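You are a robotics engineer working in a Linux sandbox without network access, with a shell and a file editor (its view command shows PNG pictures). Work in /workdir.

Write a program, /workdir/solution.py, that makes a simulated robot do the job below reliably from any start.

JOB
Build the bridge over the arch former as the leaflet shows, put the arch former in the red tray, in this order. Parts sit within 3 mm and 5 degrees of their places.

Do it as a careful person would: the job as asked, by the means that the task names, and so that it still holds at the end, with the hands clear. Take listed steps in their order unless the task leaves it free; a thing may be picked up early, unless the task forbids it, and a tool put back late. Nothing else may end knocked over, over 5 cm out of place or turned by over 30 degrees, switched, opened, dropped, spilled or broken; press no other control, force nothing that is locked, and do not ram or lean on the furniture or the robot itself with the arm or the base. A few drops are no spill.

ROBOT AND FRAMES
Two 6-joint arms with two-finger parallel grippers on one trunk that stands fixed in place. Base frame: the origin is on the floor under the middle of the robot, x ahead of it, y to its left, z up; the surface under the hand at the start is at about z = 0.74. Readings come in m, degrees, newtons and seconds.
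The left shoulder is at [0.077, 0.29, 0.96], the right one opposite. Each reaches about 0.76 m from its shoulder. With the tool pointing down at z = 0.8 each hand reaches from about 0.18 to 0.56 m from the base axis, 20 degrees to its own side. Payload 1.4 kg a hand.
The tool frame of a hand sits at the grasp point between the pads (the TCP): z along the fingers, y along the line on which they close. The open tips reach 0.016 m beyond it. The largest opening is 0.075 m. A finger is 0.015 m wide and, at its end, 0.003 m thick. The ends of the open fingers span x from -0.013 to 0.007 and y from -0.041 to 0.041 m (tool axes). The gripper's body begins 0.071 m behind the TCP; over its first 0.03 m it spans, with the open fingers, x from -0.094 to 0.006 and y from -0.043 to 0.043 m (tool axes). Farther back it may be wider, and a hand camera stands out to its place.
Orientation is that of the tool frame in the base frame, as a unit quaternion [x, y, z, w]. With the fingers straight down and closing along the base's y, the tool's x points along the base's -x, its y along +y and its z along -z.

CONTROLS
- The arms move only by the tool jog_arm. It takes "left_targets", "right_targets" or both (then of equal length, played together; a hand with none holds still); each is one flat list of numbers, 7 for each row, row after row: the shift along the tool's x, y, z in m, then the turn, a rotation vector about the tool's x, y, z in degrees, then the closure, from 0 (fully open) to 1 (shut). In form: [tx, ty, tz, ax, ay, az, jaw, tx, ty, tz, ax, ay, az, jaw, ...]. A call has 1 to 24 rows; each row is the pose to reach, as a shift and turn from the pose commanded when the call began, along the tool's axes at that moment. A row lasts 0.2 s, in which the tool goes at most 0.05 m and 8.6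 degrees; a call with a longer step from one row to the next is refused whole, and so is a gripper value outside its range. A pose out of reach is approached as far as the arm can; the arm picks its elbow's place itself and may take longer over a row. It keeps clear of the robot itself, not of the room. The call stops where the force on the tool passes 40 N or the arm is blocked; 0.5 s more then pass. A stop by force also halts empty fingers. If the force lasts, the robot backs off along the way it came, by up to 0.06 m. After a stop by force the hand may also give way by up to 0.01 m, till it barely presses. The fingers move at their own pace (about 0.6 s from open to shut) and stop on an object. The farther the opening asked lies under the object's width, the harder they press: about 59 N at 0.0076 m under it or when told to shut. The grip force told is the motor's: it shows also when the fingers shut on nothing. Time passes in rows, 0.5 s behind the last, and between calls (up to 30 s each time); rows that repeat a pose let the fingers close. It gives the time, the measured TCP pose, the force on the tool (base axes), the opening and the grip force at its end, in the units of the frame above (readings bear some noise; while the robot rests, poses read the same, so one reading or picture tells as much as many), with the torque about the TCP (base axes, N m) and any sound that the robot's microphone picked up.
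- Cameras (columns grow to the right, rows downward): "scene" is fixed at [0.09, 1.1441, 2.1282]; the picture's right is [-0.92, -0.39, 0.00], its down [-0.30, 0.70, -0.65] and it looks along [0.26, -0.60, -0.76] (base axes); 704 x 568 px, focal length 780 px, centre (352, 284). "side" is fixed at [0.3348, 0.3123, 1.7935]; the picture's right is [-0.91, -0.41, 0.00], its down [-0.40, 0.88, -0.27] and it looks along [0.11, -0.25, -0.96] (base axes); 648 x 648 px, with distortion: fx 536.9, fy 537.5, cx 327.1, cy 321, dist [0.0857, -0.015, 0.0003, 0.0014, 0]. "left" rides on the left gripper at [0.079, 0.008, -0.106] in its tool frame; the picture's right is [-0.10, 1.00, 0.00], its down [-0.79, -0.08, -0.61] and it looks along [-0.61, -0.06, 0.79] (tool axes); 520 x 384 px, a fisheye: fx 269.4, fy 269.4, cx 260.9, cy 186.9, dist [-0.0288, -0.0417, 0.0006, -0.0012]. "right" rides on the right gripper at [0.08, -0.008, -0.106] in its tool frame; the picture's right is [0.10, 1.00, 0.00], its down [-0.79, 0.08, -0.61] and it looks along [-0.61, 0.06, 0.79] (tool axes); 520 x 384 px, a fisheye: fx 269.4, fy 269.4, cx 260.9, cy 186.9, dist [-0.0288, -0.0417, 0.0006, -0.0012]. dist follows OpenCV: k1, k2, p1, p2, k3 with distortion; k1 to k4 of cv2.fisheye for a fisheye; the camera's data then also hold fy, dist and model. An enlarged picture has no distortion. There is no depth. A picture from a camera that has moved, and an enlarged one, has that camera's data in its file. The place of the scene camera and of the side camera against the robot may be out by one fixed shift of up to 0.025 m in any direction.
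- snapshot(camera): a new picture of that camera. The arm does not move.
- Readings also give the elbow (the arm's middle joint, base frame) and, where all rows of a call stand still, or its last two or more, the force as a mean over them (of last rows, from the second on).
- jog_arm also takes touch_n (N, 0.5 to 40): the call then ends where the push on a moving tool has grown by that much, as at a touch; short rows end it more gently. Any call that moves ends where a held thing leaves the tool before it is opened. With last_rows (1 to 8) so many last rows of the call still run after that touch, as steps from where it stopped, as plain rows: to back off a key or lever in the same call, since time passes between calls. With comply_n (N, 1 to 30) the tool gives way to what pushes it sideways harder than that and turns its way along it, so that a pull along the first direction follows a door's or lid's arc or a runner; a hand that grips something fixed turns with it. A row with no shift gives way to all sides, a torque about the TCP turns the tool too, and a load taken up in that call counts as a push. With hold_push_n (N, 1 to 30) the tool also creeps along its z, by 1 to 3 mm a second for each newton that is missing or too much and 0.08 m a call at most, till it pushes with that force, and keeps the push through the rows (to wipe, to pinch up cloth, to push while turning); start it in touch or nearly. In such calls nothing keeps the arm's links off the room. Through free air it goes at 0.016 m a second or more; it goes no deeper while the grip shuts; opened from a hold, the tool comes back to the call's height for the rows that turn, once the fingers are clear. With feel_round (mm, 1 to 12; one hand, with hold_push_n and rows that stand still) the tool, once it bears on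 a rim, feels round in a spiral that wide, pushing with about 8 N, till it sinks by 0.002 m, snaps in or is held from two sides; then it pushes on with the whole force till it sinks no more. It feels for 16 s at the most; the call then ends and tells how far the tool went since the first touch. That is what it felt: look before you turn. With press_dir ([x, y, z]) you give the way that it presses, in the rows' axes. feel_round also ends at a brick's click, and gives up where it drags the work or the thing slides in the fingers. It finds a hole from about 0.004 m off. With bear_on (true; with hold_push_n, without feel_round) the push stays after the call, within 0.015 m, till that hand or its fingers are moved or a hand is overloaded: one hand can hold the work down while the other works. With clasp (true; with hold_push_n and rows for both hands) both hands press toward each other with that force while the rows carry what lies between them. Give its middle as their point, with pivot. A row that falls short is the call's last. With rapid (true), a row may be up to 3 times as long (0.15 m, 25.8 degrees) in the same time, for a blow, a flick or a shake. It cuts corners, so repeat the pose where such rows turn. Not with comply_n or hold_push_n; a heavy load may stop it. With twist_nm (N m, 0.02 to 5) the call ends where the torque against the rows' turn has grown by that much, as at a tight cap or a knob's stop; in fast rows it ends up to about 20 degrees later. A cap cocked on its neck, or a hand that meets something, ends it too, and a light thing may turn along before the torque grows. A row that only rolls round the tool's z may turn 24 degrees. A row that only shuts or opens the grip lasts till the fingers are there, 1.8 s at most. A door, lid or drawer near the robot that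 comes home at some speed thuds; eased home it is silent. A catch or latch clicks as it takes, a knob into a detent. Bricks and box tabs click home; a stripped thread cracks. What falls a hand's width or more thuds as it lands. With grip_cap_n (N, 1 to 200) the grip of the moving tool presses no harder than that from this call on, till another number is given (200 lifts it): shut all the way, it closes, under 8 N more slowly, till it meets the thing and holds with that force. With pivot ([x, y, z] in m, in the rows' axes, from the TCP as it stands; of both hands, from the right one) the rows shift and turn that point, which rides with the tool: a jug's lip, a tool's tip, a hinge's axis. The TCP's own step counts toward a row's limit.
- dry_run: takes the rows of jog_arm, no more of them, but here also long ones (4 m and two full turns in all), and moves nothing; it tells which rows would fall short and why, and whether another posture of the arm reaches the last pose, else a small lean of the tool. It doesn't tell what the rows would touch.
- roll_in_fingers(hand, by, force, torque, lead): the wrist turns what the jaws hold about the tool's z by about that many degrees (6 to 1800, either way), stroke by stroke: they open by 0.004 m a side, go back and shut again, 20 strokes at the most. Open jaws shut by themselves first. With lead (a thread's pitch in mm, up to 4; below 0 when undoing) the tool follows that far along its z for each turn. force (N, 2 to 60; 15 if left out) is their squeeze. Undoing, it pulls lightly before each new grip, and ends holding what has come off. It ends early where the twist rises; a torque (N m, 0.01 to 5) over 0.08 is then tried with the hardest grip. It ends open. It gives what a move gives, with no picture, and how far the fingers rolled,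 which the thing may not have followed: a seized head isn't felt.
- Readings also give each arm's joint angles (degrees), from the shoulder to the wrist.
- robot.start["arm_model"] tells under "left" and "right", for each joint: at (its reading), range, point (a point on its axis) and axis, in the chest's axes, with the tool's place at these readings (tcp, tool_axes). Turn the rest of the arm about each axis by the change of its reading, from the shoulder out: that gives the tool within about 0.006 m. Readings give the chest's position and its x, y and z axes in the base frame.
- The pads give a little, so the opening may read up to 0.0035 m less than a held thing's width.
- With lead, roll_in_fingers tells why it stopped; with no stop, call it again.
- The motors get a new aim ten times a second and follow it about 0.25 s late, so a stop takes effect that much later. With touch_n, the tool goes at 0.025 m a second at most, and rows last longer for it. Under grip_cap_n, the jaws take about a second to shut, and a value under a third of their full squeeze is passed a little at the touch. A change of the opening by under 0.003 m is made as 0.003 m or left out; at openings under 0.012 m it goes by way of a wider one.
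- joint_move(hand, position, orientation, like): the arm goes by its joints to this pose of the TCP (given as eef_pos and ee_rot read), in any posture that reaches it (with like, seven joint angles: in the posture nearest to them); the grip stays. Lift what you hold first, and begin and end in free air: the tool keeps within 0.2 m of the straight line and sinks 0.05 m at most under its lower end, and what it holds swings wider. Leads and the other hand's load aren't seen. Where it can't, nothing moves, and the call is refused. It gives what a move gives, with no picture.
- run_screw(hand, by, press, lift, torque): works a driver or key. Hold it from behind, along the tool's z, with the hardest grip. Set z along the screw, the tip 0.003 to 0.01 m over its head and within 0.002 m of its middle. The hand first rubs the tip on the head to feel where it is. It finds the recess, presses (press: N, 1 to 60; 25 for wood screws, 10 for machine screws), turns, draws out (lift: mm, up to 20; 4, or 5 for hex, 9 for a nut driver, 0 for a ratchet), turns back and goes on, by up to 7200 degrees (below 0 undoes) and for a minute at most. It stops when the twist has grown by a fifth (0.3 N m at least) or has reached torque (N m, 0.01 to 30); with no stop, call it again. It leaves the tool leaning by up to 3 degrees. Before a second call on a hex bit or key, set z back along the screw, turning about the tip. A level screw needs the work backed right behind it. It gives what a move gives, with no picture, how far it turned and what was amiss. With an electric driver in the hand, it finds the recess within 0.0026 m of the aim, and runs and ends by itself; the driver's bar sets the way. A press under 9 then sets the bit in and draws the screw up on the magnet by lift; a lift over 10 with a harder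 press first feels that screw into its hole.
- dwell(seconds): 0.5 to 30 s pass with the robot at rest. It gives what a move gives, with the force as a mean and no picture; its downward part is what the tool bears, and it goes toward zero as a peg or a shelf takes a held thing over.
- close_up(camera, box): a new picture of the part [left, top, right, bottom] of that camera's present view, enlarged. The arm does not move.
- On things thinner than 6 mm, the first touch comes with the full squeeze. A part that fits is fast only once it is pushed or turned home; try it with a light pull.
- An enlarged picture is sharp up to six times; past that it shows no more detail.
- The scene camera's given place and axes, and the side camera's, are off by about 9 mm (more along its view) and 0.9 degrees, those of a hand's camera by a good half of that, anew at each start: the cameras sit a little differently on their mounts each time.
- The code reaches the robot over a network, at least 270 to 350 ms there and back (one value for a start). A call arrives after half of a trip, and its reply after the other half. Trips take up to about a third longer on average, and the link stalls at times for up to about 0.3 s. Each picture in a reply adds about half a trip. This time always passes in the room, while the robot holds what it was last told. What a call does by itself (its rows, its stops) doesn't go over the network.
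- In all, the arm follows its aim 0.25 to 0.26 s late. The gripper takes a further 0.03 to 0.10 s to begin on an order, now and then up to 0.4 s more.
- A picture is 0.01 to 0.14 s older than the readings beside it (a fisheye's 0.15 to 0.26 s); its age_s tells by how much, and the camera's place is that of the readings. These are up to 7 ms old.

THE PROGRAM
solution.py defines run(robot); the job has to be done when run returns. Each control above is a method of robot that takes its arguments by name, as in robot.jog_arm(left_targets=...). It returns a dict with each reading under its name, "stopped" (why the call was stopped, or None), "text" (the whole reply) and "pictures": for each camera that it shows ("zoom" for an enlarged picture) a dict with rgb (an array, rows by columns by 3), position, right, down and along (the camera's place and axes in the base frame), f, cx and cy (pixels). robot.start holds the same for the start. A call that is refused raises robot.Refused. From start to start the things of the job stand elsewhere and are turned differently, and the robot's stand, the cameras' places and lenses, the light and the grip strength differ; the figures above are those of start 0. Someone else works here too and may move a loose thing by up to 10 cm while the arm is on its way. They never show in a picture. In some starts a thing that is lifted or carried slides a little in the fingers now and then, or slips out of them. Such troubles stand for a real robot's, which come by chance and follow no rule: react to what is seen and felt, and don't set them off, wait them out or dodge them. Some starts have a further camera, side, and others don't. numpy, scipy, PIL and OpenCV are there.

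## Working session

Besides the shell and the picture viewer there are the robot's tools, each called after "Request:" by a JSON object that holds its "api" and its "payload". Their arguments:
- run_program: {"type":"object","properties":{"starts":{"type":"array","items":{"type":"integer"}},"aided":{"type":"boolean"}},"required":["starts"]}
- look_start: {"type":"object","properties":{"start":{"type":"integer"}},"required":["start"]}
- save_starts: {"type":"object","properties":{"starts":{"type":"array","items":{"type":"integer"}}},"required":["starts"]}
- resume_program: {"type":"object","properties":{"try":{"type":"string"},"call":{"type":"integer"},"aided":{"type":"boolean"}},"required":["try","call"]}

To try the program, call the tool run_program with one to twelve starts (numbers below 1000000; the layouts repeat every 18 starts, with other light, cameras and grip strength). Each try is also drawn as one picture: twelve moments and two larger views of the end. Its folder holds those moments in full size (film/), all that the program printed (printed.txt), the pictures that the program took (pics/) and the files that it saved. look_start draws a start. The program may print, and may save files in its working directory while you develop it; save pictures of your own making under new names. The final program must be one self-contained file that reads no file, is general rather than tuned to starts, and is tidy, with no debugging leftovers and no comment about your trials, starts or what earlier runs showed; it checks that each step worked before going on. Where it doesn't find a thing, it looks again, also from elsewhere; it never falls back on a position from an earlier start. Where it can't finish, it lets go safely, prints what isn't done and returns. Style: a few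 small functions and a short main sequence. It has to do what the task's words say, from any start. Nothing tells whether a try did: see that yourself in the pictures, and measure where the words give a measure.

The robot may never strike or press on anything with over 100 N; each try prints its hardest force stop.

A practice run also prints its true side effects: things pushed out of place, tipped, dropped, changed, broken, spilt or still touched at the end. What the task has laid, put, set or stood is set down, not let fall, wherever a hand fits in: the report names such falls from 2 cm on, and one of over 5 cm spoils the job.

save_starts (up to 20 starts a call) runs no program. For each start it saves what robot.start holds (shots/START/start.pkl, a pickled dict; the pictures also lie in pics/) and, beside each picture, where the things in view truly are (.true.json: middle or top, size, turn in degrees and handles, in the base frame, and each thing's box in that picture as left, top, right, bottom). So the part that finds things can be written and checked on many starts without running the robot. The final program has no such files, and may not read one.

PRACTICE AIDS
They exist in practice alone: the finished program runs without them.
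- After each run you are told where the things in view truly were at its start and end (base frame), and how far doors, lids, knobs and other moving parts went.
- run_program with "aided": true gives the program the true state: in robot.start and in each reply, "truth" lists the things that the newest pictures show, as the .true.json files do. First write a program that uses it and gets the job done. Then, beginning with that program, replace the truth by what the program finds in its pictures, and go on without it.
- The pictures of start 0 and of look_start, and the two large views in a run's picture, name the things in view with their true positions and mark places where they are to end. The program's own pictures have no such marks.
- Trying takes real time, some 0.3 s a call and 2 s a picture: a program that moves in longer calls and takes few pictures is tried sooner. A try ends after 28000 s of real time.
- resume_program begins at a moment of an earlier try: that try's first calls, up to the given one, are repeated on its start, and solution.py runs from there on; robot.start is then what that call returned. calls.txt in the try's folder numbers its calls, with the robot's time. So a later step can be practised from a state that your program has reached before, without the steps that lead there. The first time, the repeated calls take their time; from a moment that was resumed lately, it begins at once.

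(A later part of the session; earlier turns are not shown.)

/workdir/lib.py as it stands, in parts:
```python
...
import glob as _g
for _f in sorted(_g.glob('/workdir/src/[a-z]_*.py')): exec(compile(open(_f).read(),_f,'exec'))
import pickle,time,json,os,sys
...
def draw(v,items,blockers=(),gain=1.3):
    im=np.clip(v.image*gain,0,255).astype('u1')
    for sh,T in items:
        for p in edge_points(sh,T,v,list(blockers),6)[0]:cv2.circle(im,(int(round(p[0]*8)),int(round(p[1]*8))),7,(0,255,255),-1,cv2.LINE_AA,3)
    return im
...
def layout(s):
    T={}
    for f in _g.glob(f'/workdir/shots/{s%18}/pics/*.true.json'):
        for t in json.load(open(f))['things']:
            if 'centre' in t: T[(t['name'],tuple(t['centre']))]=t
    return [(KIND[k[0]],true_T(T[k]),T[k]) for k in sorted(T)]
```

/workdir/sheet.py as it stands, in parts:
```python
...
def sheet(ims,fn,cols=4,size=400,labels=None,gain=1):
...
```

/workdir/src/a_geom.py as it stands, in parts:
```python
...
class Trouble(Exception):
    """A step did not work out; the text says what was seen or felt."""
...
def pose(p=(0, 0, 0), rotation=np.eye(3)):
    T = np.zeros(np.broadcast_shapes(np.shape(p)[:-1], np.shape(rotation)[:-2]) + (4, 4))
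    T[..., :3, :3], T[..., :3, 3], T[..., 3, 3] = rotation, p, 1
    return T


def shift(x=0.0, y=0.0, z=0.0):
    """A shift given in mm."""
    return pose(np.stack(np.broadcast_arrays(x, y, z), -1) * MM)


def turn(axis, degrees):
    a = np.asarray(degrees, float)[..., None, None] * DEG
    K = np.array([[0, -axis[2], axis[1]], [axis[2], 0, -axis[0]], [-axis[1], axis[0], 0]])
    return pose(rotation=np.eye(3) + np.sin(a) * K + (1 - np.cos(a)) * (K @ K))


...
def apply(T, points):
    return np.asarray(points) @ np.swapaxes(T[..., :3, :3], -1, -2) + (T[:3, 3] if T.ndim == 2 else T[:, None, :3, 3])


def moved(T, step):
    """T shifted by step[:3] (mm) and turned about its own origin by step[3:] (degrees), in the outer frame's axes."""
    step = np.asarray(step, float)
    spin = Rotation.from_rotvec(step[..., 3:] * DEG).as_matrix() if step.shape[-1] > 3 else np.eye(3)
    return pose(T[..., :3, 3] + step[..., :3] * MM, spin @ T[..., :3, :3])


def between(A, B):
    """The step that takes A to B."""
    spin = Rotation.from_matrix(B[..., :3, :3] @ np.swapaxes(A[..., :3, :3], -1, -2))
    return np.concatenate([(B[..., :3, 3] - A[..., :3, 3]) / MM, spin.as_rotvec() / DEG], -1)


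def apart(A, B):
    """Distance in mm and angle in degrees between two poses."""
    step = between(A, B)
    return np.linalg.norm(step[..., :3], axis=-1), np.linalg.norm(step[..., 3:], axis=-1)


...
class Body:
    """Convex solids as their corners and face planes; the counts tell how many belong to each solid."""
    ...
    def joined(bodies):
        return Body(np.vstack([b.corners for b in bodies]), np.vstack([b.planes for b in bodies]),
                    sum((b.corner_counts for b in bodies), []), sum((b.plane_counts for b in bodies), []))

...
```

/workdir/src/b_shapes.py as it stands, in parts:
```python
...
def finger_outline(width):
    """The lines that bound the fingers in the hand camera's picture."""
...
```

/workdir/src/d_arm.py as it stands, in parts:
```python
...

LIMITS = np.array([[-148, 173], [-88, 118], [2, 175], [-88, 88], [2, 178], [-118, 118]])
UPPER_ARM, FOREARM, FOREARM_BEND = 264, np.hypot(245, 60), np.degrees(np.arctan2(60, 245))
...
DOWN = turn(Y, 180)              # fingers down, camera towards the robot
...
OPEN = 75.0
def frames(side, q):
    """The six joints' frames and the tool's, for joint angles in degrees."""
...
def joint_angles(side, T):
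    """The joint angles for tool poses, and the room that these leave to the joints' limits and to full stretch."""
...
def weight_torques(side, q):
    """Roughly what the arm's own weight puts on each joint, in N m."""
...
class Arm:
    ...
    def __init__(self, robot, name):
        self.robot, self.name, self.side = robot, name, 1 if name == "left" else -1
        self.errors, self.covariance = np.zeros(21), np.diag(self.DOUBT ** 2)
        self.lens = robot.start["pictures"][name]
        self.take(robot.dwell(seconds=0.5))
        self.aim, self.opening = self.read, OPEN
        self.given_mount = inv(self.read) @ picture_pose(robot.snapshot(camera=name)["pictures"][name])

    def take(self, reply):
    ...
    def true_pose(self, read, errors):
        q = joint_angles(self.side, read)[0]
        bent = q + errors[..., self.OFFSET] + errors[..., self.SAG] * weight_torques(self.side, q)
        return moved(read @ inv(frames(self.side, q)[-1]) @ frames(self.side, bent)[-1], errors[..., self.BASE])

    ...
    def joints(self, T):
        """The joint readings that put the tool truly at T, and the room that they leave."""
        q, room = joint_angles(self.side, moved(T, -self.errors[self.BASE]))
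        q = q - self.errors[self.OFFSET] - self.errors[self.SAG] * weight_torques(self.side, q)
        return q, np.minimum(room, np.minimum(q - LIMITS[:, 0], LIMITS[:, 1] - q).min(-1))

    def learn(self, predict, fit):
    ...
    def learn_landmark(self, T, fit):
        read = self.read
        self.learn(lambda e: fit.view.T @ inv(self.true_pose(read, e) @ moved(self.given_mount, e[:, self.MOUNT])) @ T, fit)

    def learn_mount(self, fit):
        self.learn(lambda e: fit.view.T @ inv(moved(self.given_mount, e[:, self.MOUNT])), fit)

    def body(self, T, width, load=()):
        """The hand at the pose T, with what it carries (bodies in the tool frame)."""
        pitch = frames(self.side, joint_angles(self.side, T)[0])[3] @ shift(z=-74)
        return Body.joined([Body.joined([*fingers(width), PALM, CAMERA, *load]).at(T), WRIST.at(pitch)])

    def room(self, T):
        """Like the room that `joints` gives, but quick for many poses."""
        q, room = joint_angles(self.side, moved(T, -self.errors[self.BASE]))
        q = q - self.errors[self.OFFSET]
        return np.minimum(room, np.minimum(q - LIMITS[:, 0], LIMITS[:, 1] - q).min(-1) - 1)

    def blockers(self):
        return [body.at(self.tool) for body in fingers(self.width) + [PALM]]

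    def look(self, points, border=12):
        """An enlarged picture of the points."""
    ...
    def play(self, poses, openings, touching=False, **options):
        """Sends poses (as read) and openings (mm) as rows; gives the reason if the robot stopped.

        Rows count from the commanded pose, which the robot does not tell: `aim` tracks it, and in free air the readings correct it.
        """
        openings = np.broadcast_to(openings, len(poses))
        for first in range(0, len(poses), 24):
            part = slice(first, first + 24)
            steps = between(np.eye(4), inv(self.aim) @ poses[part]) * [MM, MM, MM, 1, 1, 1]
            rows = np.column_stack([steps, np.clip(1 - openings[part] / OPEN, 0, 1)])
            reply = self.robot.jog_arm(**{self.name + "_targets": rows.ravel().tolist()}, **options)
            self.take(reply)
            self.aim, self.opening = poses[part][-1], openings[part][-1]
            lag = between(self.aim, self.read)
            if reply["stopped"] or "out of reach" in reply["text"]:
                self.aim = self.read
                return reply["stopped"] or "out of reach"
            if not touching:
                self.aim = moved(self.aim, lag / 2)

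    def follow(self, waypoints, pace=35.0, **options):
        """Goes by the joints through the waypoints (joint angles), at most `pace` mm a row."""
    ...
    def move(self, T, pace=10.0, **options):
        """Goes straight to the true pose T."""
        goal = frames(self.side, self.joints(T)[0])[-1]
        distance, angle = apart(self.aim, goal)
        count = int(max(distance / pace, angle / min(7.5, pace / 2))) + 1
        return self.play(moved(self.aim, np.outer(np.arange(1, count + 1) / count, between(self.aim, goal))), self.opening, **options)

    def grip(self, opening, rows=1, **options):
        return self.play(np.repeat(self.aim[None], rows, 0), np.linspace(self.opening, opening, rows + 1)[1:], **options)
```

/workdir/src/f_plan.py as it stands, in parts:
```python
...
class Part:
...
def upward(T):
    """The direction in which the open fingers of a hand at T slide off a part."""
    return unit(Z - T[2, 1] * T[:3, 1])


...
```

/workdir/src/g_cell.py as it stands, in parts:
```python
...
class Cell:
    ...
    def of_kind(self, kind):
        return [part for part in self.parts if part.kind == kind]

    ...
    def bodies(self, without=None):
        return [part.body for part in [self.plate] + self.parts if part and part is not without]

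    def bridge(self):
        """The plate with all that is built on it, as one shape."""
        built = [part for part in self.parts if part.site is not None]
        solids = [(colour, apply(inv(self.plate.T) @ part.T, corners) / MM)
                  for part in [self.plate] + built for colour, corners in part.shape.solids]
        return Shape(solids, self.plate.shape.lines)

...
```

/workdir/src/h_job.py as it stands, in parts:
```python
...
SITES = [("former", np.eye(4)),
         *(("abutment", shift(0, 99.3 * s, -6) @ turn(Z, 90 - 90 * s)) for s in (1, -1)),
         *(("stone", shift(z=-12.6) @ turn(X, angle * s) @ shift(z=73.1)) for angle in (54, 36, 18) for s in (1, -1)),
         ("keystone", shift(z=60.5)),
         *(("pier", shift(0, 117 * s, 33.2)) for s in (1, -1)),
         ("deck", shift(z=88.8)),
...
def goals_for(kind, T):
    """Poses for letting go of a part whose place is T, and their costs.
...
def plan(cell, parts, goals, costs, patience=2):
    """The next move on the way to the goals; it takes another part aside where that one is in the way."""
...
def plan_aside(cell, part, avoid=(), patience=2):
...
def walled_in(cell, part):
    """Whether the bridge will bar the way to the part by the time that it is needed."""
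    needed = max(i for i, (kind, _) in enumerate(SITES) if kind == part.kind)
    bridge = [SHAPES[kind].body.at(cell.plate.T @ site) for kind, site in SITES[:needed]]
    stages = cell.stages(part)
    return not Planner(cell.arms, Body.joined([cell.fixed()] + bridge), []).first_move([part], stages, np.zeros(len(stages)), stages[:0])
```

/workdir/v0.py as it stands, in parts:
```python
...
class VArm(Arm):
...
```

```bash
cd /workdir; python3 - <<'EOF'
p='/workdir/src/d_arm.py';s=open(p).read()
s=s.replace('''        """The joint readings that put the tool truly at T, and the room that they leave."""
        q, room = joint_angles(self.side, moved(T, -self.errors[self.BASE]))
        q = q - self.errors[self.OFFSET] - self.errors[self.SAG] * weight_torques(self.side, q)
        return q, np.minimum(room, np.minimum(q - LIMITS[:, 0], LIMITS[:, 1] - q).min(-1))
''','''        """The joint readings that put the tool truly at T, or as near as they can."""
        q = joint_angles(self.side, moved(T, -self.errors[self.BASE]))[0]
        return np.clip(q - self.errors[self.OFFSET] - self.errors[self.SAG] * weight_torques(self.side, q), *LIMITS.T)
''')
s=s.replace("[-88, 118], [2, 175]","[-88, 118], [18, 175]")
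s=s.replace('''        """Like the room that `joints` gives, but quick for many poses."""''','''        """How many degrees or mm the true poses T leave to the joints' limits and to full stretch."""''')
s=s.replace("self.joints(T)[0])[-1]","self.joints(T))[-1]")
s=s.replace("        self.aim, self.opening = self.read, OPEN\n","        self.aim, self.opening = self.read, OPEN\n        self.part, self.held = None, None            # what it holds, and that part's pose in the tool frame\n")
open(p,'w').write(s)
p='/workdir/src/h_job.py';s=open(p).read()
open('/workdir/src/i_job.py','w').write(s)
import os;os.remove(p)
EOF
cat > src/h_hands.py <<'EOF'


# ---------------------------------------------------------------- going about, taking up and letting go

HEADROOM = Body.of(box((100, 1300), (-1000, 1000), (640, TABLE_Z / MM + 60)))
RAISE = np.array([0, -1, 0, 1, 0, 0])
LYING = (5, 5, 1.5, 0.7, 0.7, 5)                  # how far a part on the table may be from where it was last seen


def travel(cell, arm, T):
    """Takes the hand to T by the joints, as high as it needs to keep clear of all things."""
    obstacles = Body.joined([HEADROOM, LEAFLET.at(cell.plate.T), *cell.bodies(without=arm.part)] if cell.plate else [HEADROOM])
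    load = [arm.part.shape.body.at(arm.held)] if arm.part else []
    start, end = joint_angles(arm.side, arm.aim)[0], arm.joints(T)

    @functools.cache
    def leg(a, b):
        far = apart(*frames(arm.side, np.array([a, b]))[-1])
        length = far[0] + 2 * far[1]
        q = np.linspace(a, b, int(length / 25) + 3)
        gaps = [arm.body(tool, arm.width, load).gap(obstacles) for tool in arm.true_pose(frames(arm.side, q)[-1], arm.errors)]
        return length * (1 + np.mean(np.clip(25 - np.array(gaps), 0, None) ** 2) / 10)

    def raised(q, degrees):
        return tuple(np.clip(q + RAISE * degrees, *LIMITS.T))

    ways = [[tuple(start), raised(start, a), raised(end, b), tuple(end)] for a, b in itertools.product((0, 6, 13, 24), repeat=2)]
    if stopped := arm.follow(min(ways, key=lambda way: sum(map(leg, way, way[1:])))[1:]):
        raise Trouble(f"the {arm.name} arm was stopped on its way: {stopped}")


def park(cell, arm):
    T = shift(300, 430 * arm.side, 1000) @ DOWN
    if apart(arm.tool, T)[0] > 60:
        travel(cell, arm, T)


def backed(T, distance):
    return pose(upward(T) * distance * MM) @ T


def find_again(cell, arm, part, spread=LYING):
    """Updates a lying part's pose from a close look; tells whether it was there."""
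    fit = Fit(part.shape, part.T, arm.look(part.body.corners, 25), spread, arm.blockers() + cell.bodies(without=part))
    note("lying", part, fit)
    if fit.score > 0.45:
        part.T = fit.T
    return fit.score > 0.45


def check_hold(cell, arm, width, points=()):
    """Measures how the held part sits in the fingers; gives the picture, which shows the points too."""
    part = arm.part
    view = arm.look(np.vstack([part.shape.body.at(arm.tool @ arm.held).corners, *points]), 20)
    if abs(arm.width - width) > 4:
        raise Trouble(f"the {part.kind} is not in the fingers: they are {arm.width:.0f} mm apart")
    for spread in ((1.5, 1.5), (5, 8)):
        fit = Fit(part.shape, arm.tool @ arm.held, view, spread, arm.blockers() + cell.bodies(without=part))
        note("held", part, fit)
        if fit.score > 0.55:
            break
    if fit.score < 0.4:
        raise Trouble(f"the {part.kind} does not show in the fingers")
    part.T, arm.held = fit.T, inv(arm.tool) @ fit.T
    return view


def close_on(cell, move):
    """Brings the fingers round the part and shuts them. Gives False where the part turns out to lie otherwise than planned."""
    arm, part, planned = move.arm, move.part, move.tool
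    for other in cell.arms:
        if other is not arm:
            park(cell, other)
    travel(cell, arm, backed(move.tool, 50))
    arm.grip(move.opening)
    for distance in (16, 0):
        if not find_again(cell, arm, part):
            raise Trouble(f"the {part.kind} is not where it was seen")
        if (np.array(apart(planned, move.tool)) > 6).any():
            return False
        if arm.move(backed(move.tool, distance), pace=8 if distance else 4) or apart(arm.tool, backed(move.tool, distance))[0] > 4:
            raise Trouble(f"the fingers met something on their way to the {part.kind}")
    arm.grip(0, touching=True)
    arm.part, arm.held = part, inv(arm.tool) @ move.tool @ inv(move.grasp)
    return True


def let_go(arm, opening):
    """Opens the fingers and lifts them clear."""
    arm.grip(opening, rows=4, touching=True)
    arm.part = None
    arm.move(backed(arm.tool, 45), pace=6)


def lay_down(cell, move):
    """Lays the held part on the table or in the tray."""
    arm = move.arm
    travel(cell, arm, shift(z=40) @ move.goal @ inv(arm.held))
    check_hold(cell, arm, move.width)
    arm.move(shift(z=8) @ move.goal @ inv(arm.held), pace=8)
    arm.move(shift(z=-0.5) @ move.goal @ inv(arm.held), pace=3, touching=True)
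    move.part.T = move.goal
    let_go(arm, move.opening)
EOF
cat >> src/i_job.py <<'EOF'


def sight_bridge(cell, arm, view):
    """Where the plate is, as this arm sees it from here."""
    loose = [part.body for part in cell.parts if part.site is None]
    fit = Fit(cell.bridge(), cell.plate.T, view, (2, 0.5), arm.blockers() + loose)
    note("bridge", Part("plate", cell.plate.T), fit)
    if fit.score < 0.3:
        raise Trouble("the bridge does not show where it stood")
    return fit.T


def choose_goal(cell, move, plate, site):
    """The best pose for letting go, now that the part's seat in the fingers is known."""
    arm, (goals, costs) = move.arm, goals_for(move.part.kind, plate @ site)
    tools = goals @ inv(arm.held)
    costs = np.where((apart(goals, move.goal)[1] < 30) & (arm.room(tools) > 0.5), costs, np.inf)
    fixed = cell.fixed().at(plate @ inv(cell.plate.T))
    for best in np.argsort(costs)[:np.isfinite(costs).sum()]:
        if arm.body(tools[best], [move.width, move.opening]).gap(fixed) > 0.2:
            return goals[best]
    raise Trouble(f"the {move.part.kind} sits too far askew in the fingers")


def way_in(kind, goal, site):
    """The poses by which a part goes the last bit: the first is just clear of what it meets, the last is where it is let go."""
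    outward = np.sign(site[1, 3])
    if kind == "abutment":       # the near inner corner dips into the pocket, and then slides up against its walls
        corner = pose(apply(goal, [0, -32.7 * MM, 0]))
        dipped = corner @ turn(X, 2 * outward) @ inv(corner) @ goal
        return [shift(x, y * outward, z) @ dipped for x, y, z in ((1.3, 1.3, 11), (1.3, 1.3, 2), (-1, -1, 2), (-0.3, -0.3, 0))] + [shift(z=-0.5) @ goal]
    if kind == "stone":          # it leans on the steeper of the two faces that bear it
        bias = outward * (36 - np.degrees(np.arccos(site[2, 2]))) / 36
        return [shift(z=6) @ goal, shift(0, 1.2 * bias, 1.2) @ goal]
    return [shift(z={"former": 8, "keystone": 8}.get(kind, 13)) @ goal, shift(z=-1) @ goal]


def build_in(cell, move, site):
    """Sets the held part in its place on the bridge and looks whether it sits there."""
    arm, part = move.arm, move.part
    around = [apply(cell.plate.T @ site, box((-45, 45), (-55, 55), (-20, 10)) * MM)]

    def way():
        plate = sight_bridge(cell, arm, check_hold(cell, arm, move.width, around))
        return way_in(part.kind, choose_goal(cell, move, plate, site), site)

    travel(cell, arm, shift(z=35) @ move.goal @ inv(arm.held))
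    poses = way()
    for _ in range(4):
        arm.move(poses[0] @ inv(arm.held), pace=6)
        poses = way()
        trace("hover miss", between(poses[0], part.T))
        for T in poses[1:]:
            arm.move(T @ inv(arm.held), pace=2.5, touching=True)
            trace("  lag", between(arm.aim, arm.read), arm.force)
        poses = way()
        trace("end miss", between(poses[-1], part.T))
        if between(poses[-1], part.T)[2] < 3:
            break
    let_go(arm, move.opening)
    part.T = cell.plate.T @ site
    view = arm.look(np.vstack([part.body.corners, *around]), 20)
    plate = sight_bridge(cell, arm, view)
    fit = Fit(part.shape, plate @ site, view, (2, 2), arm.blockers() + [body.at(plate @ inv(cell.plate.T)) for body in cell.bodies(without=part)])
    note("built", part, fit)
    part.T = cell.plate.T @ inv(plate) @ fit.T
    trace("SITS", part.kind, between(cell.plate.T @ site, part.T), round(fit.score, 2))
    part.site = site


def carry_out(cell, move, site=None):
    trace("MOVE", describe(move))
    if not close_on(cell, move):
        return
    move.arm.move(shift(z=30) @ move.arm.tool, pace=6)
    check_hold(cell, move.arm, move.width)
    if move.last and site is not None:
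        build_in(cell, move, site)
    else:
        lay_down(cell, move)


def draw_former(cell):
    former, tray = cell.of_kind("former")[0], cell.of_kind("tray")[0]
    former.site = None
    goals = tray.T @ shift(z=4) @ turn(Z, np.arange(0, 360, 15)) @ shift(13)
    move = plan(cell, [former], goals, np.zeros(len(goals)))
    trace("MOVE", describe(move))
    close_on(cell, move)
    arm = move.arm
    T = arm.tool
    for x in (0, 10, 25, 45, 65):
        arm.move(shift(-x, 0, -0.7) @ T, pace=3, touching=True)
        trace("  lag", between(arm.aim, arm.read), arm.force)
    arm.move(shift(-10, 0, 30) @ arm.tool, pace=6)
    check_hold(cell, arm, move.width)
    lay_down(cell, move)


def build(cell):
    for part in cell.loose():
        for _ in range(4):
            if part.kind != "former" and walled_in(cell, part):
                carry_out(cell, plan_aside(cell, part))
            else:
                break
    for kind, site in SITES:
        for _ in range(8):
            if not any(part.site is site for part in cell.parts):
                carry_out(cell, plan(cell, [part for part in cell.loose() if part.kind == kind], *goals_for(kind, cell.plate.T @ site)), site)
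    draw_former(cell)
    for arm in cell.arms:
        park(cell, arm)
EOF
cat > exp.py <<'EOF'
import glob as _g
for _f in sorted(_g.glob('/workdir/src/[a-z]_*.py')): exec(compile(open(_f).read(),_f,'exec'))
import pickle,time,json,os,sys,builtins,traceback
from sheet import sheet
from lib import layout,draw
np.set_printoptions(precision=2,suppress=True,linewidth=200)
PL={0:(585,50),1:(535,50),2:(535,-200),3:(535,50),4:(535,50),5:(635,0),6:(635,50),7:(635,0),8:(585,-50),9:(485,0),10:(535,0),11:(585,-50),12:(535,-50),13:(585,-50),14:(585,-50),15:(585,50),16:(535,100),17:(535,0)}
START=int(os.getcwd().split('start')[-1].split('_')[0]) if 'start' in os.getcwd() else 0
_log=open('log.txt','w') if 'runs' in os.getcwd() else sys.stdout
class Spy:
    def __init__(s,robot):s.r=robot;s.start=robot.start;s.last=None;s.Refused=robot.Refused;s.n=0;s.t=0
    def __getattr__(s,n):
        def f(**k):
            s.last=getattr(s.r,n)(**k);s.n+=1;s.t=s.last.get('time_s',s.t)
            if s.last['stopped'] or 'out of reach' in s.last['text']:trace('STOP',[l for l in s.last['text'].split('\n') if not l.startswith(('left_','right_','chest'))])
            return s.last
        return f
spy=None;N=[0]
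def trace(*a): builtins.print(f'[{spy.n if spy else 0}]',*a,file=_log,flush=True)
def note(tag,part,fit):
    os.makedirs('fits',exist_ok=True);N[0]+=1
    im=draw(fit.view,[(fit.shape,fit.T)],fit.blockers);cv2.putText(im,f'{N[0]} {tag} {part.kind} {fit.score:.2f}',(5,im.shape[0]-8),0,.7,(255,255,0),2)
    cv2.imwrite(f'fits/{N[0]:03d}.jpg',im[...,::-1])
    trace(f'   #{N[0]}',tag,part.kind,f'{fit.score:.2f}',fit.count,between(fit.guess,fit.T))
def describe(m):
    T=m.goal@m.grasp
    return f"{m.arm.name} {m.part.kind} w{m.width:.0f} twist {m.twist} from {m.part.T[:2,3]*1000} to {m.goal[:3,3]*1000} last={m.last} tilt {np.degrees(np.arcsin(abs(m.goal[2,0]))):.0f} lean {'u' if T[2,0]>0 else 'd'}{np.degrees(np.arccos(-T[2,2])):.0f}"
def seeded(robot):
    global spy
    spy=Spy(robot);cell=Cell(spy)
    P=shift(*PL[START%18],756)
    for a in cell.arms:park(cell,a)
    for a in cell.arms:
        for w in(75,45):
            a.grip(w);sh=finger_outline(a.width)
            v=a.look(apply(a.tool,box((-40,6),(-45,45),(-25,16))*MM));v.T=a.mount
            f=Fit(sh,np.eye(4),v,(np.sqrt(a.covariance[15,15])+.3,.5));a.learn_mount(f);trace('finger',round(f.score,2),a.errors[15:])
        a.grip(75)
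        for i,(dx,dy,z,lean,yaw,roll) in enumerate([(-130,0,180,15,0,0),(-110,30,160,25,-40,0),(-70,-20,150,20,-60,30),(-110,0,150,40,-20,-15),(-80,60,160,20,70,10)]):
            for back in range(0,200,10):
                T=P@shift(dx-back,dy*a.side,z)@turn(X,-a.side*roll)@turn(Y,-lean)@turn(Z,-a.side*yaw)@DOWN
                if a.room(T)>8:break
            a.follow([a.joints(T)])
            v=a.look(apply(P,box((-95,45),(-150,150),[0])*MM))
            f=Fit(SHAPES['plate'],P,v,(20,4) if i==0 else (6,1.5),a.blockers());trace('plate',round(f.score,2),f.count,between(P,f.T))
            if f.score>.5:a.learn_landmark(P,f)
        trace(a.errors);park(cell,a)
    cell.plate=Part('plate',P);cell.parts=[Part(k,T) for k,T,_ in layout(START)]
    return cell
EOF
cat > solution.py <<'EOF'
import sys;sys.path.insert(0,'/workdir')
from exp import *
def run(robot):
    try: build(seeded(robot))
    except Exception: trace(traceback.format_exc());print(traceback.format_exc()[-400:])
EOF
cat > fits.py <<'EOF'
import sys,glob,cv2,numpy as np
from sheet import sheet
d=glob.glob(f'/workdir/runs/{sys.argv[1]}*')[0];ns=[]
for a in sys.argv[2:]:
    ns+=list(range(int(a.split('-')[0]),int(a.split('-')[1])+1)) if '-' in a else [int(a)]
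ims=[cv2.imread(f'{d}/fits/{n:03d}.jpg') for n in ns];ims=[i[...,::-1] for i in ims if i is not None]
sheet(ims,'/tmp/s.png',min(len(ims),4 if len(ims)>6 else 3),400 if len(ims)>6 else 520)
EOF
cat sheet.py
```

```text
import cv2,numpy as np
def sheet(ims,fn,cols=4,size=400,labels=None,gain=1):
    out=[]
    for i,im in enumerate(ims):
        s=size/max(im.shape[:2]);im=cv2.resize(im,None,fx=s,fy=s,interpolation=cv2.INTER_AREA if s<1 else cv2.INTER_CUBIC)
        c=np.zeros((size,size,3),'u1');c[:im.shape[0],:im.shape[1]]=np.clip(im[:size,:size].astype(float)*gain,0,255)
        cv2.putText(c,str(labels[i] if labels else i),(4,16),0,.5,(255,255,0),1);out.append(c)
    while len(out)%cols:out.append(out[0]*0)
    cv2.imwrite(fn,np.vstack([np.hstack(out[i:i+cols]) for i in range(0,len(out),cols)])[...,::-1])
```

Request:
{"api": "run_program", "payload": {"starts": [1,0]}}

```text
start 1: the program ran to its end; ended at 78 s after 51 calls; force stops 0; side effects: bridge centring is still touched; picture: runs/010_start1/film.png
truly, at the start (base frame, m): abutment block middle [0.347, -0.221, 0.764], turned -14.0 degrees; abutment block middle [0.307, -0.306, 0.764], turned 24.0 degrees; arch stone middle [0.387, -0.024, 0.753], turned -62.0 degrees; arch stone middle [0.388, 0.077, 0.753], turned 10.0 degrees; arch stone middle [0.334, 0.392, 0.753], turned -173.0 degrees; arch stone middle [0.379, 0.325, 0.753], turned 21.0 degrees; arch stone middle [0.608, 0.218, 0.753], turned 175.0 degrees; arch stone middle [0.341, 0.238, 0.753], turned -147.0 degrees; keystone middle [0.536, 0.415, 0.753], turned 86.0 degrees; bridge pier middle [0.396, -0.142, 0.772], turned 23.0 degrees; bridge pier middle [0.46, -0.125, 0.772], turned 9.0 degrees; road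 deck middle [0.316, 0.033, 0.749], turned -91.0 degrees; model lamp post middle [0.417, -0.263, 0.77], turned 70.0 degrees; arch former middle [0.533, 0.114, 0.786], turned -10.0 degrees; red tray top [0.54, -0.285, 0.744], turned -90.0 degrees; red tray middle [0.54, -0.285, 0.752], turned -90.0 degrees
truly, at the end (base frame, m): abutment block middle [0.347, -0.221, 0.764], turned -14.0 degrees; abutment block middle [0.307, -0.306, 0.764], turned 24.0 degrees; arch stone middle [0.387, -0.024, 0.753], turned -62.0 degrees; arch stone middle [0.388, 0.077, 0.753], turned 10.0 degrees; arch stone middle [0.334, 0.392, 0.753], turned -173.0 degrees; arch stone middle [0.379, 0.325, 0.753], turned 21.0 degrees; arch stone middle [0.608, 0.218, 0.753], turned 175.0 degrees; arch stone middle [0.341, 0.238, 0.753], turned -147.0 degrees; keystone middle [0.536, 0.415, 0.753], turned 86.0 degrees; bridge pier middle [0.396, -0.142, 0.772], turned 23.0 degrees; bridge pier middle [0.46, -0.125, 0.772], turned 9.0 degrees; road deck middle [0.316, 0.033, 0.749], turned -91.0 degrees; model lamp post middle [0.417, -0.263, 0.77], turned 70.0 degrees; arch former middle [0.493, 0.056, 0.82], turned -89.0 degrees; red tray top [0.54, -0.285, 0.744], turned -90.0 degrees; leaflet middle [0.817, 0.044, 0.873], turned -102.0 degrees
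  ~~~~~~~~^^^^^^^^^^^^^^^^^^
  File "/workdir/src/i_job.py", line 108, in build_in
    poses = way()
  File "/workdir/src/i_job.py", line 104, in way
    plate = sight_bridge(cell, arm, check_hold(cell, arm, move.width, around))
  File "/workdir/src/i_job.py", line 69, in sight_bridge
    raise Trouble("the bridge does not show where it stood")
exp.Trouble: the bridge does not show where it stood

start 0: the program ran to its end; ended at 71 s after 41 calls; force stops 0; side effects: none; picture: runs/010_start0/film.png
truly, at the start (base frame, m): abutment block middle [0.388, -0.18, 0.764], turned 25.0 degrees; abutment block middle [0.43, -0.383, 0.764], turned -35.0 degrees; arch stone middle [0.386, 0.244, 0.753], turned -57.0 degrees; arch stone middle [0.429, 0.312, 0.753], turned -131.0 degrees; arch stone middle [0.332, 0.369, 0.753], turned -120.0 degrees; arch stone middle [0.371, 0.506, 0.753], turned -178.0 degrees; arch stone middle [0.618, 0.242, 0.753], turned 16.0 degrees; arch stone middle [0.525, 0.444, 0.753], turned 131.0 degrees; keystone middle [0.531, 0.32, 0.753], turned -64.0 degrees; bridge pier middle [0.597, -0.127, 0.772], turned 142.0 degrees; bridge pier middle [0.437, -0.256, 0.772], turned -99.0 degrees; road deck middle [0.377, 0.026, 0.749], turned 96.0 degrees; model lamp post middle [0.518, -0.144, 0.77], turned -129.0 degrees; arch former middle [0.525, 0.012, 0.786], turned 170.0 degrees; red tray top [0.59, -0.285, 0.744], turned -90.0 degrees; red tray middle [0.59, -0.285, 0.752], turned -90.0 degrees
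truly, at the end (base frame, m): abutment block middle [0.388, -0.18, 0.764], turned 25.0 degrees; abutment block middle [0.43, -0.383, 0.764], turned -35.0 degrees; arch stone middle [0.386, 0.244, 0.753], turned -57.0 degrees; arch stone middle [0.429, 0.312, 0.753], turned -131.0 degrees; arch stone middle [0.332, 0.369, 0.753], turned -120.0 degrees; arch stone middle [0.371, 0.506, 0.753], turned -178.0 degrees; arch stone middle [0.618, 0.242, 0.753], turned 16.0 degrees; arch stone middle [0.525, 0.444, 0.753], turned 131.0 degrees; keystone middle [0.531, 0.32, 0.753], turned -64.0 degrees; bridge pier middle [0.597, -0.127, 0.772], turned 142.0 degrees; bridge pier middle [0.437, -0.256, 0.772], turned -99.0 degrees; road deck middle [0.377, 0.026, 0.749], turned 96.0 degrees; model lamp post middle [0.518, -0.144, 0.77], turned -129.0 degrees; arch former middle [0.55, 0.002, 0.786], turned 173.0 degrees; red tray top [0.59, -0.285, 0.744], turned -90.0 degrees; leaflet middle [0.855, 0.052, 0.873], turned -100.0 degrees
^^^^^^^^^^^^^^^^^^^^^^^^^^^^^^^^^^^^^^^^^^^^^^^^^^^^^^^^^^^^^^^^^^^^^^^^^^^^^^^^^^^^^^^^^^^^^^^^^^^^^^^^^^^^^^^^
  File "/workdir/src/i_job.py", line 133, in carry_out
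    if not close_on(cell, move):
           ~~~~~~~~^^^^^^^^^^^^
  File "/workdir/src/h_hands.py", line 78, in close_on
    raise Trouble(f"the {part.kind} is not where it was seen")
exp.Trouble: the former is not where it was seen
```

```bash
cd /workdir; cat runs/010_start1/log.txt | grep -v '^ \|plate\|finger'; cat runs/010_start0/log.txt | grep -v '^ \|finger'; python3 fits.py 010_start1 1-6; cp /tmp/s.png /tmp/s1.png;  python3 fits.py 010_start0 1-3
```

```text
[20] [22.73  3.55 -1.39 -0.1   0.23  0.49  4.43 -1.24 -1.5   0.   -0.04  0.01  0.03  0.27  0.   -0.29  3.03 -0.34 -0.31 -0.36 -0.03]
[36] [ 0.14  6.19  2.05 -0.38 -0.6   0.26 -0.65  1.06 -3.95  0.    0.07  0.01  0.35  0.14  0.    5.97 -6.42  1.51 -0.09 -0.16 -0.39]
[37] MOVE left former w40 twist 0 from [538.56 145.51] to [535.  50. 756.] last=True tilt 0 lean d12
[40]    #1 lying former 0.89 312 [ 6.66  0.36  0.45  0.03 -0.64 -0.25]
[40] MOVE left former w40 twist 0 from [545.22 145.88] to [535.  50. 756.] last=True tilt 0 lean d12
[43]    #2 lying former 0.88 316 [ 0.08  0.11  0.08  0.01 -0.05  0.01]
[45]    #3 lying former 0.89 306 [-0.68  0.29  0.   -0.08  0.13 -0.01]
[49]    #4 held former 0.86 304 [-0.45 -0.47  0.28  0.02 -0.07  0.1 ]
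[51]    #5 held former 0.83 317 [ 0.18  0.05  0.03  0.09 -0.13  0.15]
[51] Traceback (most recent call last):
exp.Trouble: the bridge does not show where it stood

[13] plate 0.74 432 [-4.49  1.37 -4.11  0.16  0.71 -1.02]
[15] plate 0.69 418 [ 1.02  0.37 -0.93  0.16 -0.02  0.09]
[17] plate 0.68 341 [-0.25 -2.01  0.91 -0.04  0.11  0.1 ]
[19] plate 0.72 399 [-0.29  0.07 -0.32  0.26  0.14 -0.21]
[21] plate 0.65 635 [ 0.02 -1.16  0.14 -0.17 -0.07 -0.15]
[21] [-2.09 -1.66  2.61 -0.11 -0.12 -0.06 -0.94  0.48  0.77  0.    0.02  0.01  0.15  0.59  0.    0.06 -1.28  1.29  0.25 -0.03  0.43]
[29] plate 0.73 424 [ 3.41 -2.86  7.25 -0.99 -1.71 -0.82]
[31] plate 0.69 412 [ 0.09  0.19 -1.12 -0.2  -0.01 -0.04]
[33] plate 0.76 347 [-0.69  1.75 -1.49  0.14 -0.   -0.19]
[35] plate 0.66 403 [-0.64 -0.34  0.68 -0.12 -0.04  0.04]
[37] plate 0.63 610 [ 0.3  -0.07  0.44  0.44  0.17  0.19]
[37] [ 1.22 -2.42  2.2  -0.85 -0.69  0.64 -0.74 -2.2  -1.5   0.    0.07 -0.02  0.14  0.5   0.   -2.31 -2.21  4.42  0.31 -0.07  0.19]
[38] MOVE left former w22 twist 0 from [519.44 -19.51] to [585.  50. 756.] last=True tilt 0 lean d24
[41]    #1 lying former 0.12 341 [ 3.75 -2.98  0.59 -0.   -0.04 -0.49]
[41] Traceback (most recent call last):
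exp.Trouble: the former is not where it was seen
[ WARN:0@0.008] global loadsave.cpp:275 findDecoder imread_('/workdir/runs/010_start0/fits/002.jpg'): can't open/read file: check file path/integrity
[ WARN:0@0.008] global loadsave.cpp:275 findDecoder imread_('/workdir/runs/010_start0/fits/003.jpg'): can't open/read file: check file path/integrity
```

View /tmp/s1.png

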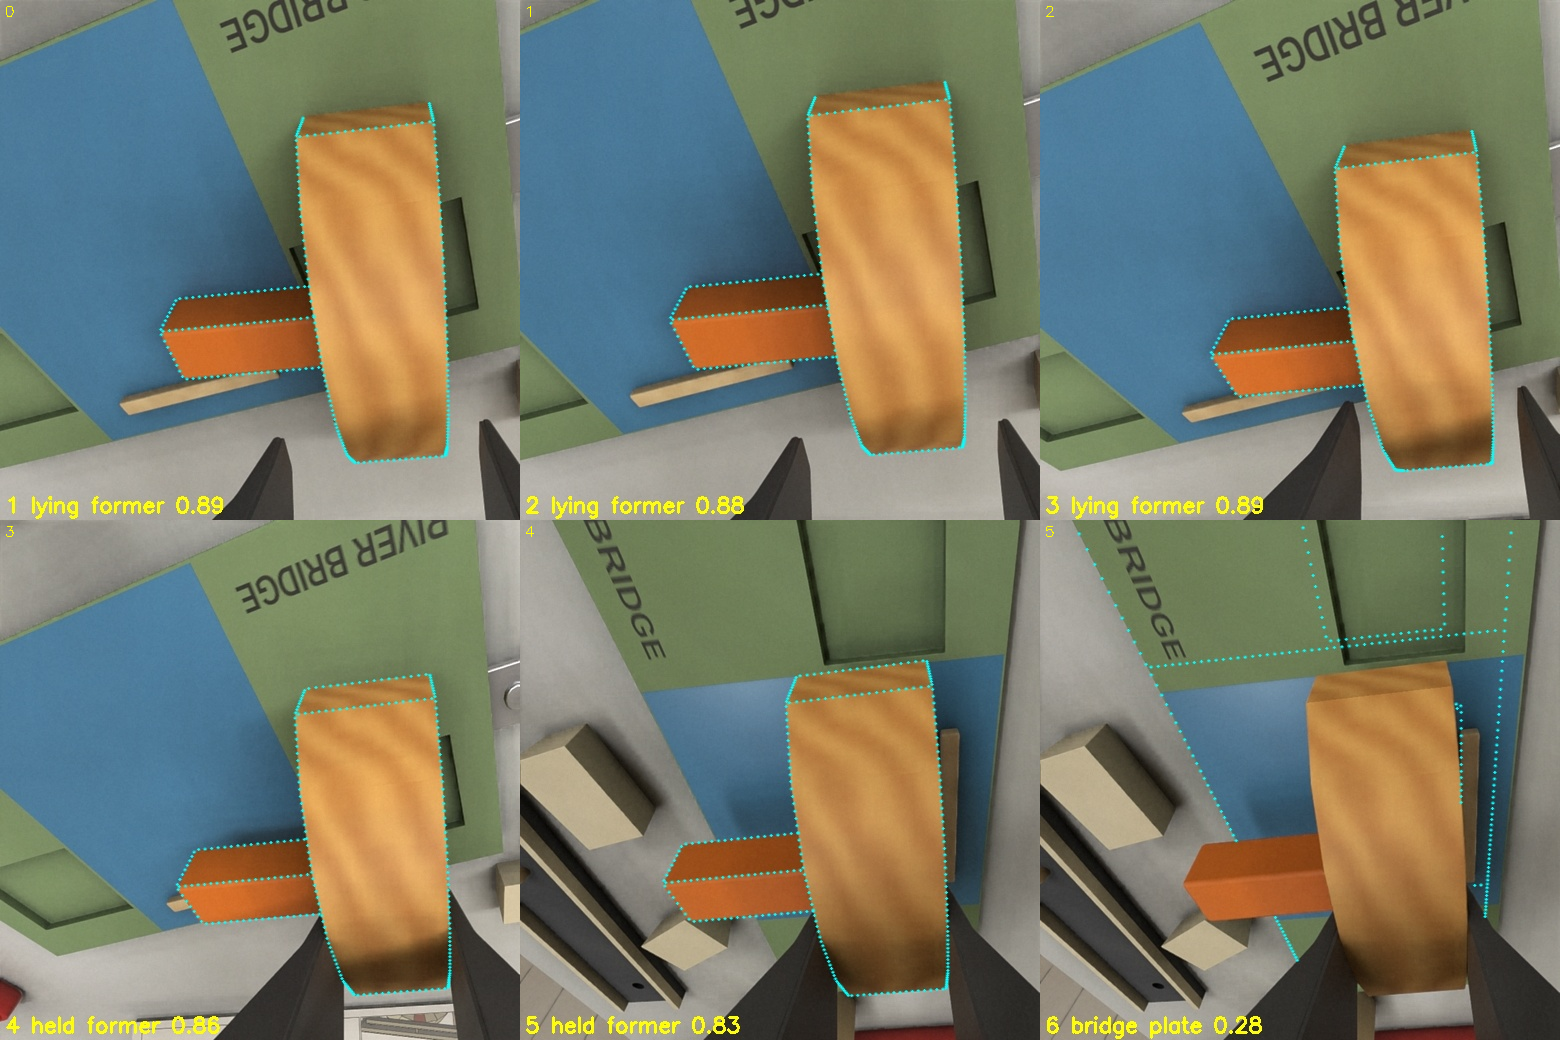

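View /tmp/s.png

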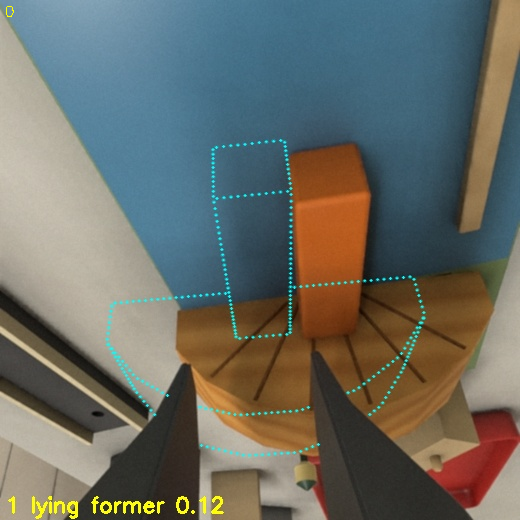

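```bash
cd /workdir; grep 'plate\|finger' runs/010_start1/log.txt; ls runs/010_start1/pics | head -30; python3 - <<'EOF'
import glob,cv2
from sheet import sheet
fs=sorted(glob.glob('runs/010_start1/pics/*zoom*.png'))[:14]
sheet([cv2.imread(f)[...,::-1] for f in fs],'/tmp/s.png',5,320)
EOF
```

```text
[7] finger 0.78 [-0.1   3.58 -0.29 -0.15 -0.45  0.09]
[9] finger 0.76 [-0.05  3.49 -0.08 -0.18 -0.51  0.08]
[12] plate 0.76 416 [ 11.05 -18.64  14.73  -2.31  -4.82   1.37]
[14] plate 0.74 417 [ 1.09  2.43  1.74  0.42 -0.28  0.27]
[16] plate 0.8 339 [-0.99 -1.44  0.23  0.01 -0.05  0.09]
[18] plate 0.72 405 [-0.48 -1.41  0.81 -0.06 -0.03 -0.12]
[20] plate 0.75 617 [-0.23  0.55 -0.48 -0.21  0.35 -0.09]
[23] finger 0.76 [ 6.24 -6.32  1.58 -0.08 -0.28 -0.31]
[25] finger 0.74 [ 6.23 -6.57  1.75 -0.13 -0.3  -0.39]
[28] plate 0.77 438 [-7.51 -0.94 -0.36  1.87  0.55 -3.08]
[30] plate 0.75 426 [ 1.9  -0.62 -1.03 -0.09  0.14 -0.28]
[32] plate 0.76 352 [-0.75  1.9  -0.98  0.02  0.04 -0.14]
[34] plate 0.72 408 [-1.5   0.12  0.09 -0.02  0.12  0.2 ]
[36] plate 0.77 641 [ 1.58  0.11  0.63  0.42 -0.06  0.12]
[51]    #6 bridge plate 0.28 249 [ 0.69 -1.97 -6.82 -0.32 -0.66 -0.39]
    carry_out(cell, plan(cell, [part for part in cell.loose() if part.kind == kind], *goals_for(kind, cell.plate.T @ site)), site)
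    plate = sight_bridge(cell, arm, check_hold(cell, arm, move.width, around))
000_left.json
000_left.png
000_right.json
000_right.png
000_scene.json
000_scene.png
000_side.json
000_side.png
002_left.json
002_left.png
004_right.json
004_right.png
008_zoom.json
008_zoom.png
010_zoom.json
010_zoom.png
014_zoom.json
014_zoom.png
016_zoom.json
016_zoom.png
019_zoom.json
019_zoom.png
021_zoom.json
021_zoom.png
024_zoom.json
024_zoom.png
028_zoom.json
028_zoom.png
030_zoom.json
030_zoom.png
```

View /tmp/s.png

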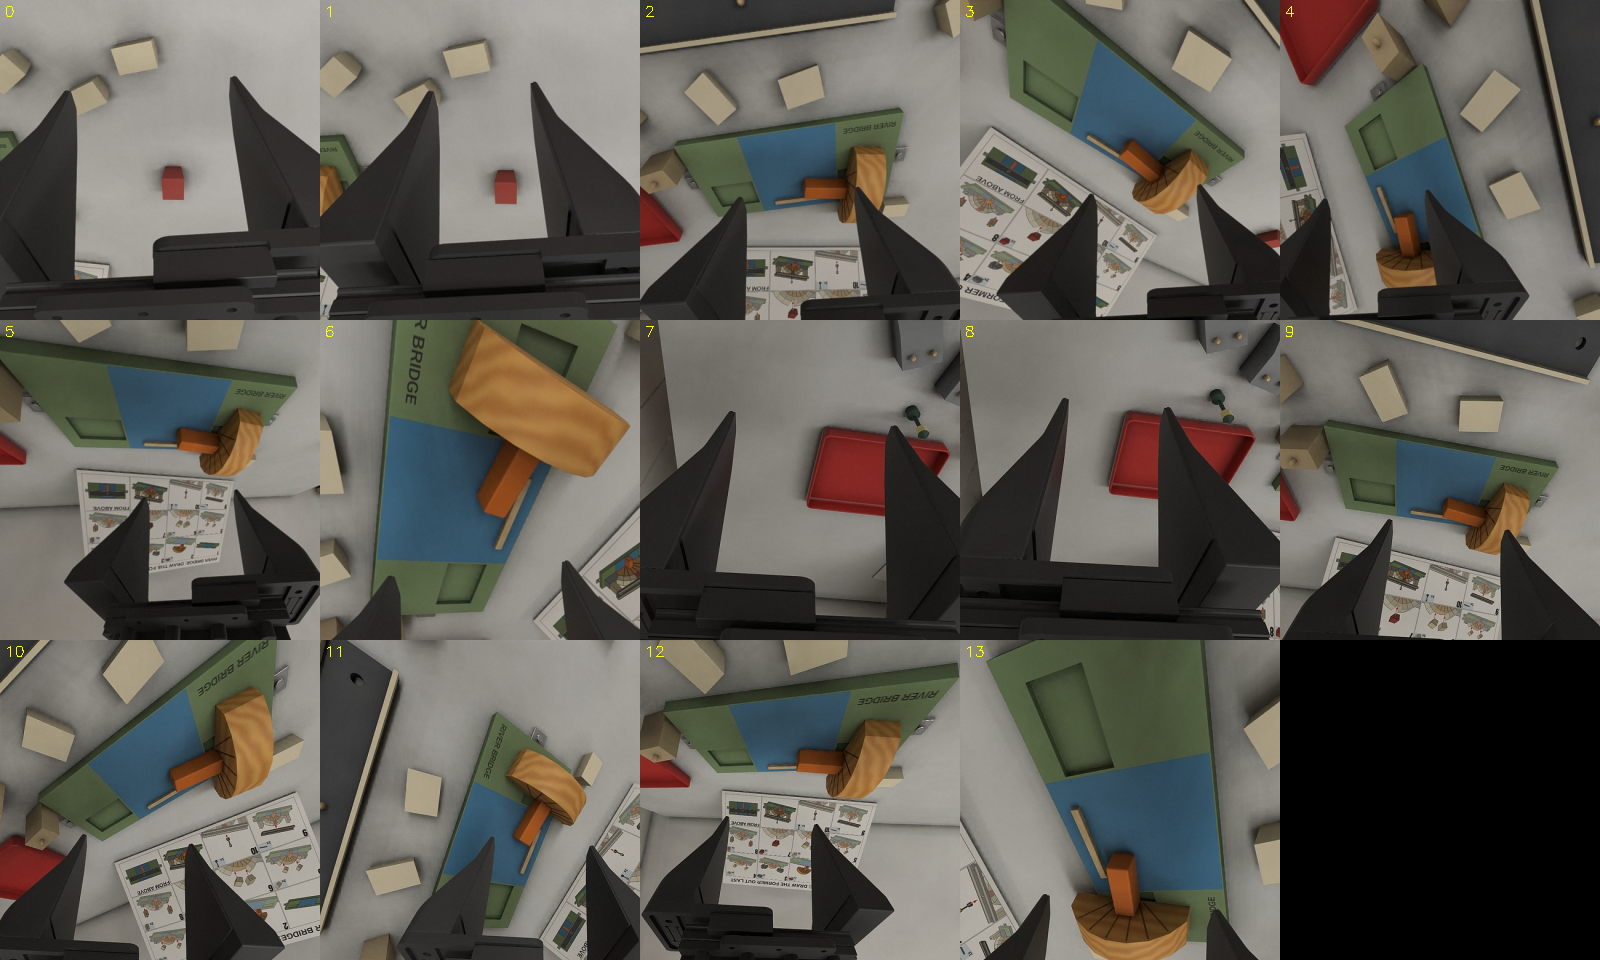

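```bash
cd /workdir; df -h . | tail -1; cat > t2.py <<'EOF'
from v0 import *
d='runs/010_start1/pics/'
fs=sorted(_g.glob(d+'*zoom.json')) if 0 else sorted(__import__('glob').glob(d+'*zoom.json'))
def load(f):
    j=json.load(open(f));j['rgb']=cv2.imread(f[:-4]+'png')[...,::-1];return j
a=VArm('left');a.errors=np.array([22.73,3.55,-1.39,-0.1,0.23,0.49,4.43,-1.24,-1.5,0.,-0.04,0.01,0.03,0.27,0.,-0.29,3.03,-0.34,-0.31,-0.36,-0.03])
import re
print(open('runs/010_start1/calls.txt').read()[:1500])
print(json.load(open(fs[-1])))
EOF
python3 t2.py; grep -n "offsets\|def \|print" kcal2.py | head -30
```

```text
/dev/vda        252G  2.0G   80G   3% /
1 1.2 s dwell
2 1.5 s snapshot
3 3.0 s dwell
4 3.2 s snapshot
5 5.7 s jog_arm
6 6.8 s jog_arm
7 7.1 s close_up
8 8.5 s jog_arm
9 8.8 s close_up
10 10.2 s jog_arm
11 13.6 s jog_arm
12 13.9 s close_up
13 16.2 s jog_arm
14 16.5 s close_up
15 18.7 s jog_arm
16 19.0 s close_up
17 22.0 s jog_arm
18 22.3 s close_up
19 25.7 s jog_arm
20 26.0 s close_up
21 29.8 s jog_arm
22 30.9 s jog_arm
23 31.2 s close_up
24 32.5 s jog_arm
25 32.9 s close_up
26 34.2 s jog_arm
27 38.3 s jog_arm
28 38.6 s close_up
29 40.8 s jog_arm
30 41.1 s close_up
31 43.3 s jog_arm
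32 43.6 s close_up
33 46.8 s jog_arm
34 47.2 s close_up
35 50.6 s jog_arm
36 50.9 s close_up
37 54.9 s jog_arm
38 61.3 s jog_arm
39 62.5 s jog_arm
40 62.8 s close_up
41 64.2 s jog_arm
42 65.2 s jog_arm
43 65.5 s close_up
44 67.6 s jog_arm
45 67.9 s close_up
46 69.7 s jog_arm
47 71.5 s jog_arm
48 73.3 s jog_arm
49 73.6 s close_up
50 77.6 s jog_arm
51 77.9 s close_up

{'position': [0.5294, 0.146, 0.9355], 'right': [0.9928, -0.0624, 0.1015], 'down': [-0.1182, -0.6274, 0.7697], 'along': [0.0157, -0.7762, -0.6304], 'f': 400.1, 'cx': 376.9, 'cy': 420.8, 'age_s': 0.246}
5:def chain(s,q):
12:def torque(s,q):
18:  print('mode',mode)
23:    def f(x,show=False):
33:            if show:print(st,h,len(E),'rms',E.std(0).round(2),'off',p[:6].round(1),'cam',p[6:12].round(1),'k',p[13:17].round(2),p[22].round(2),x[:2].round(1))
37:    a=res[k][0];print(k,(inv(a[3])@a[2])[:3].ravel())
```

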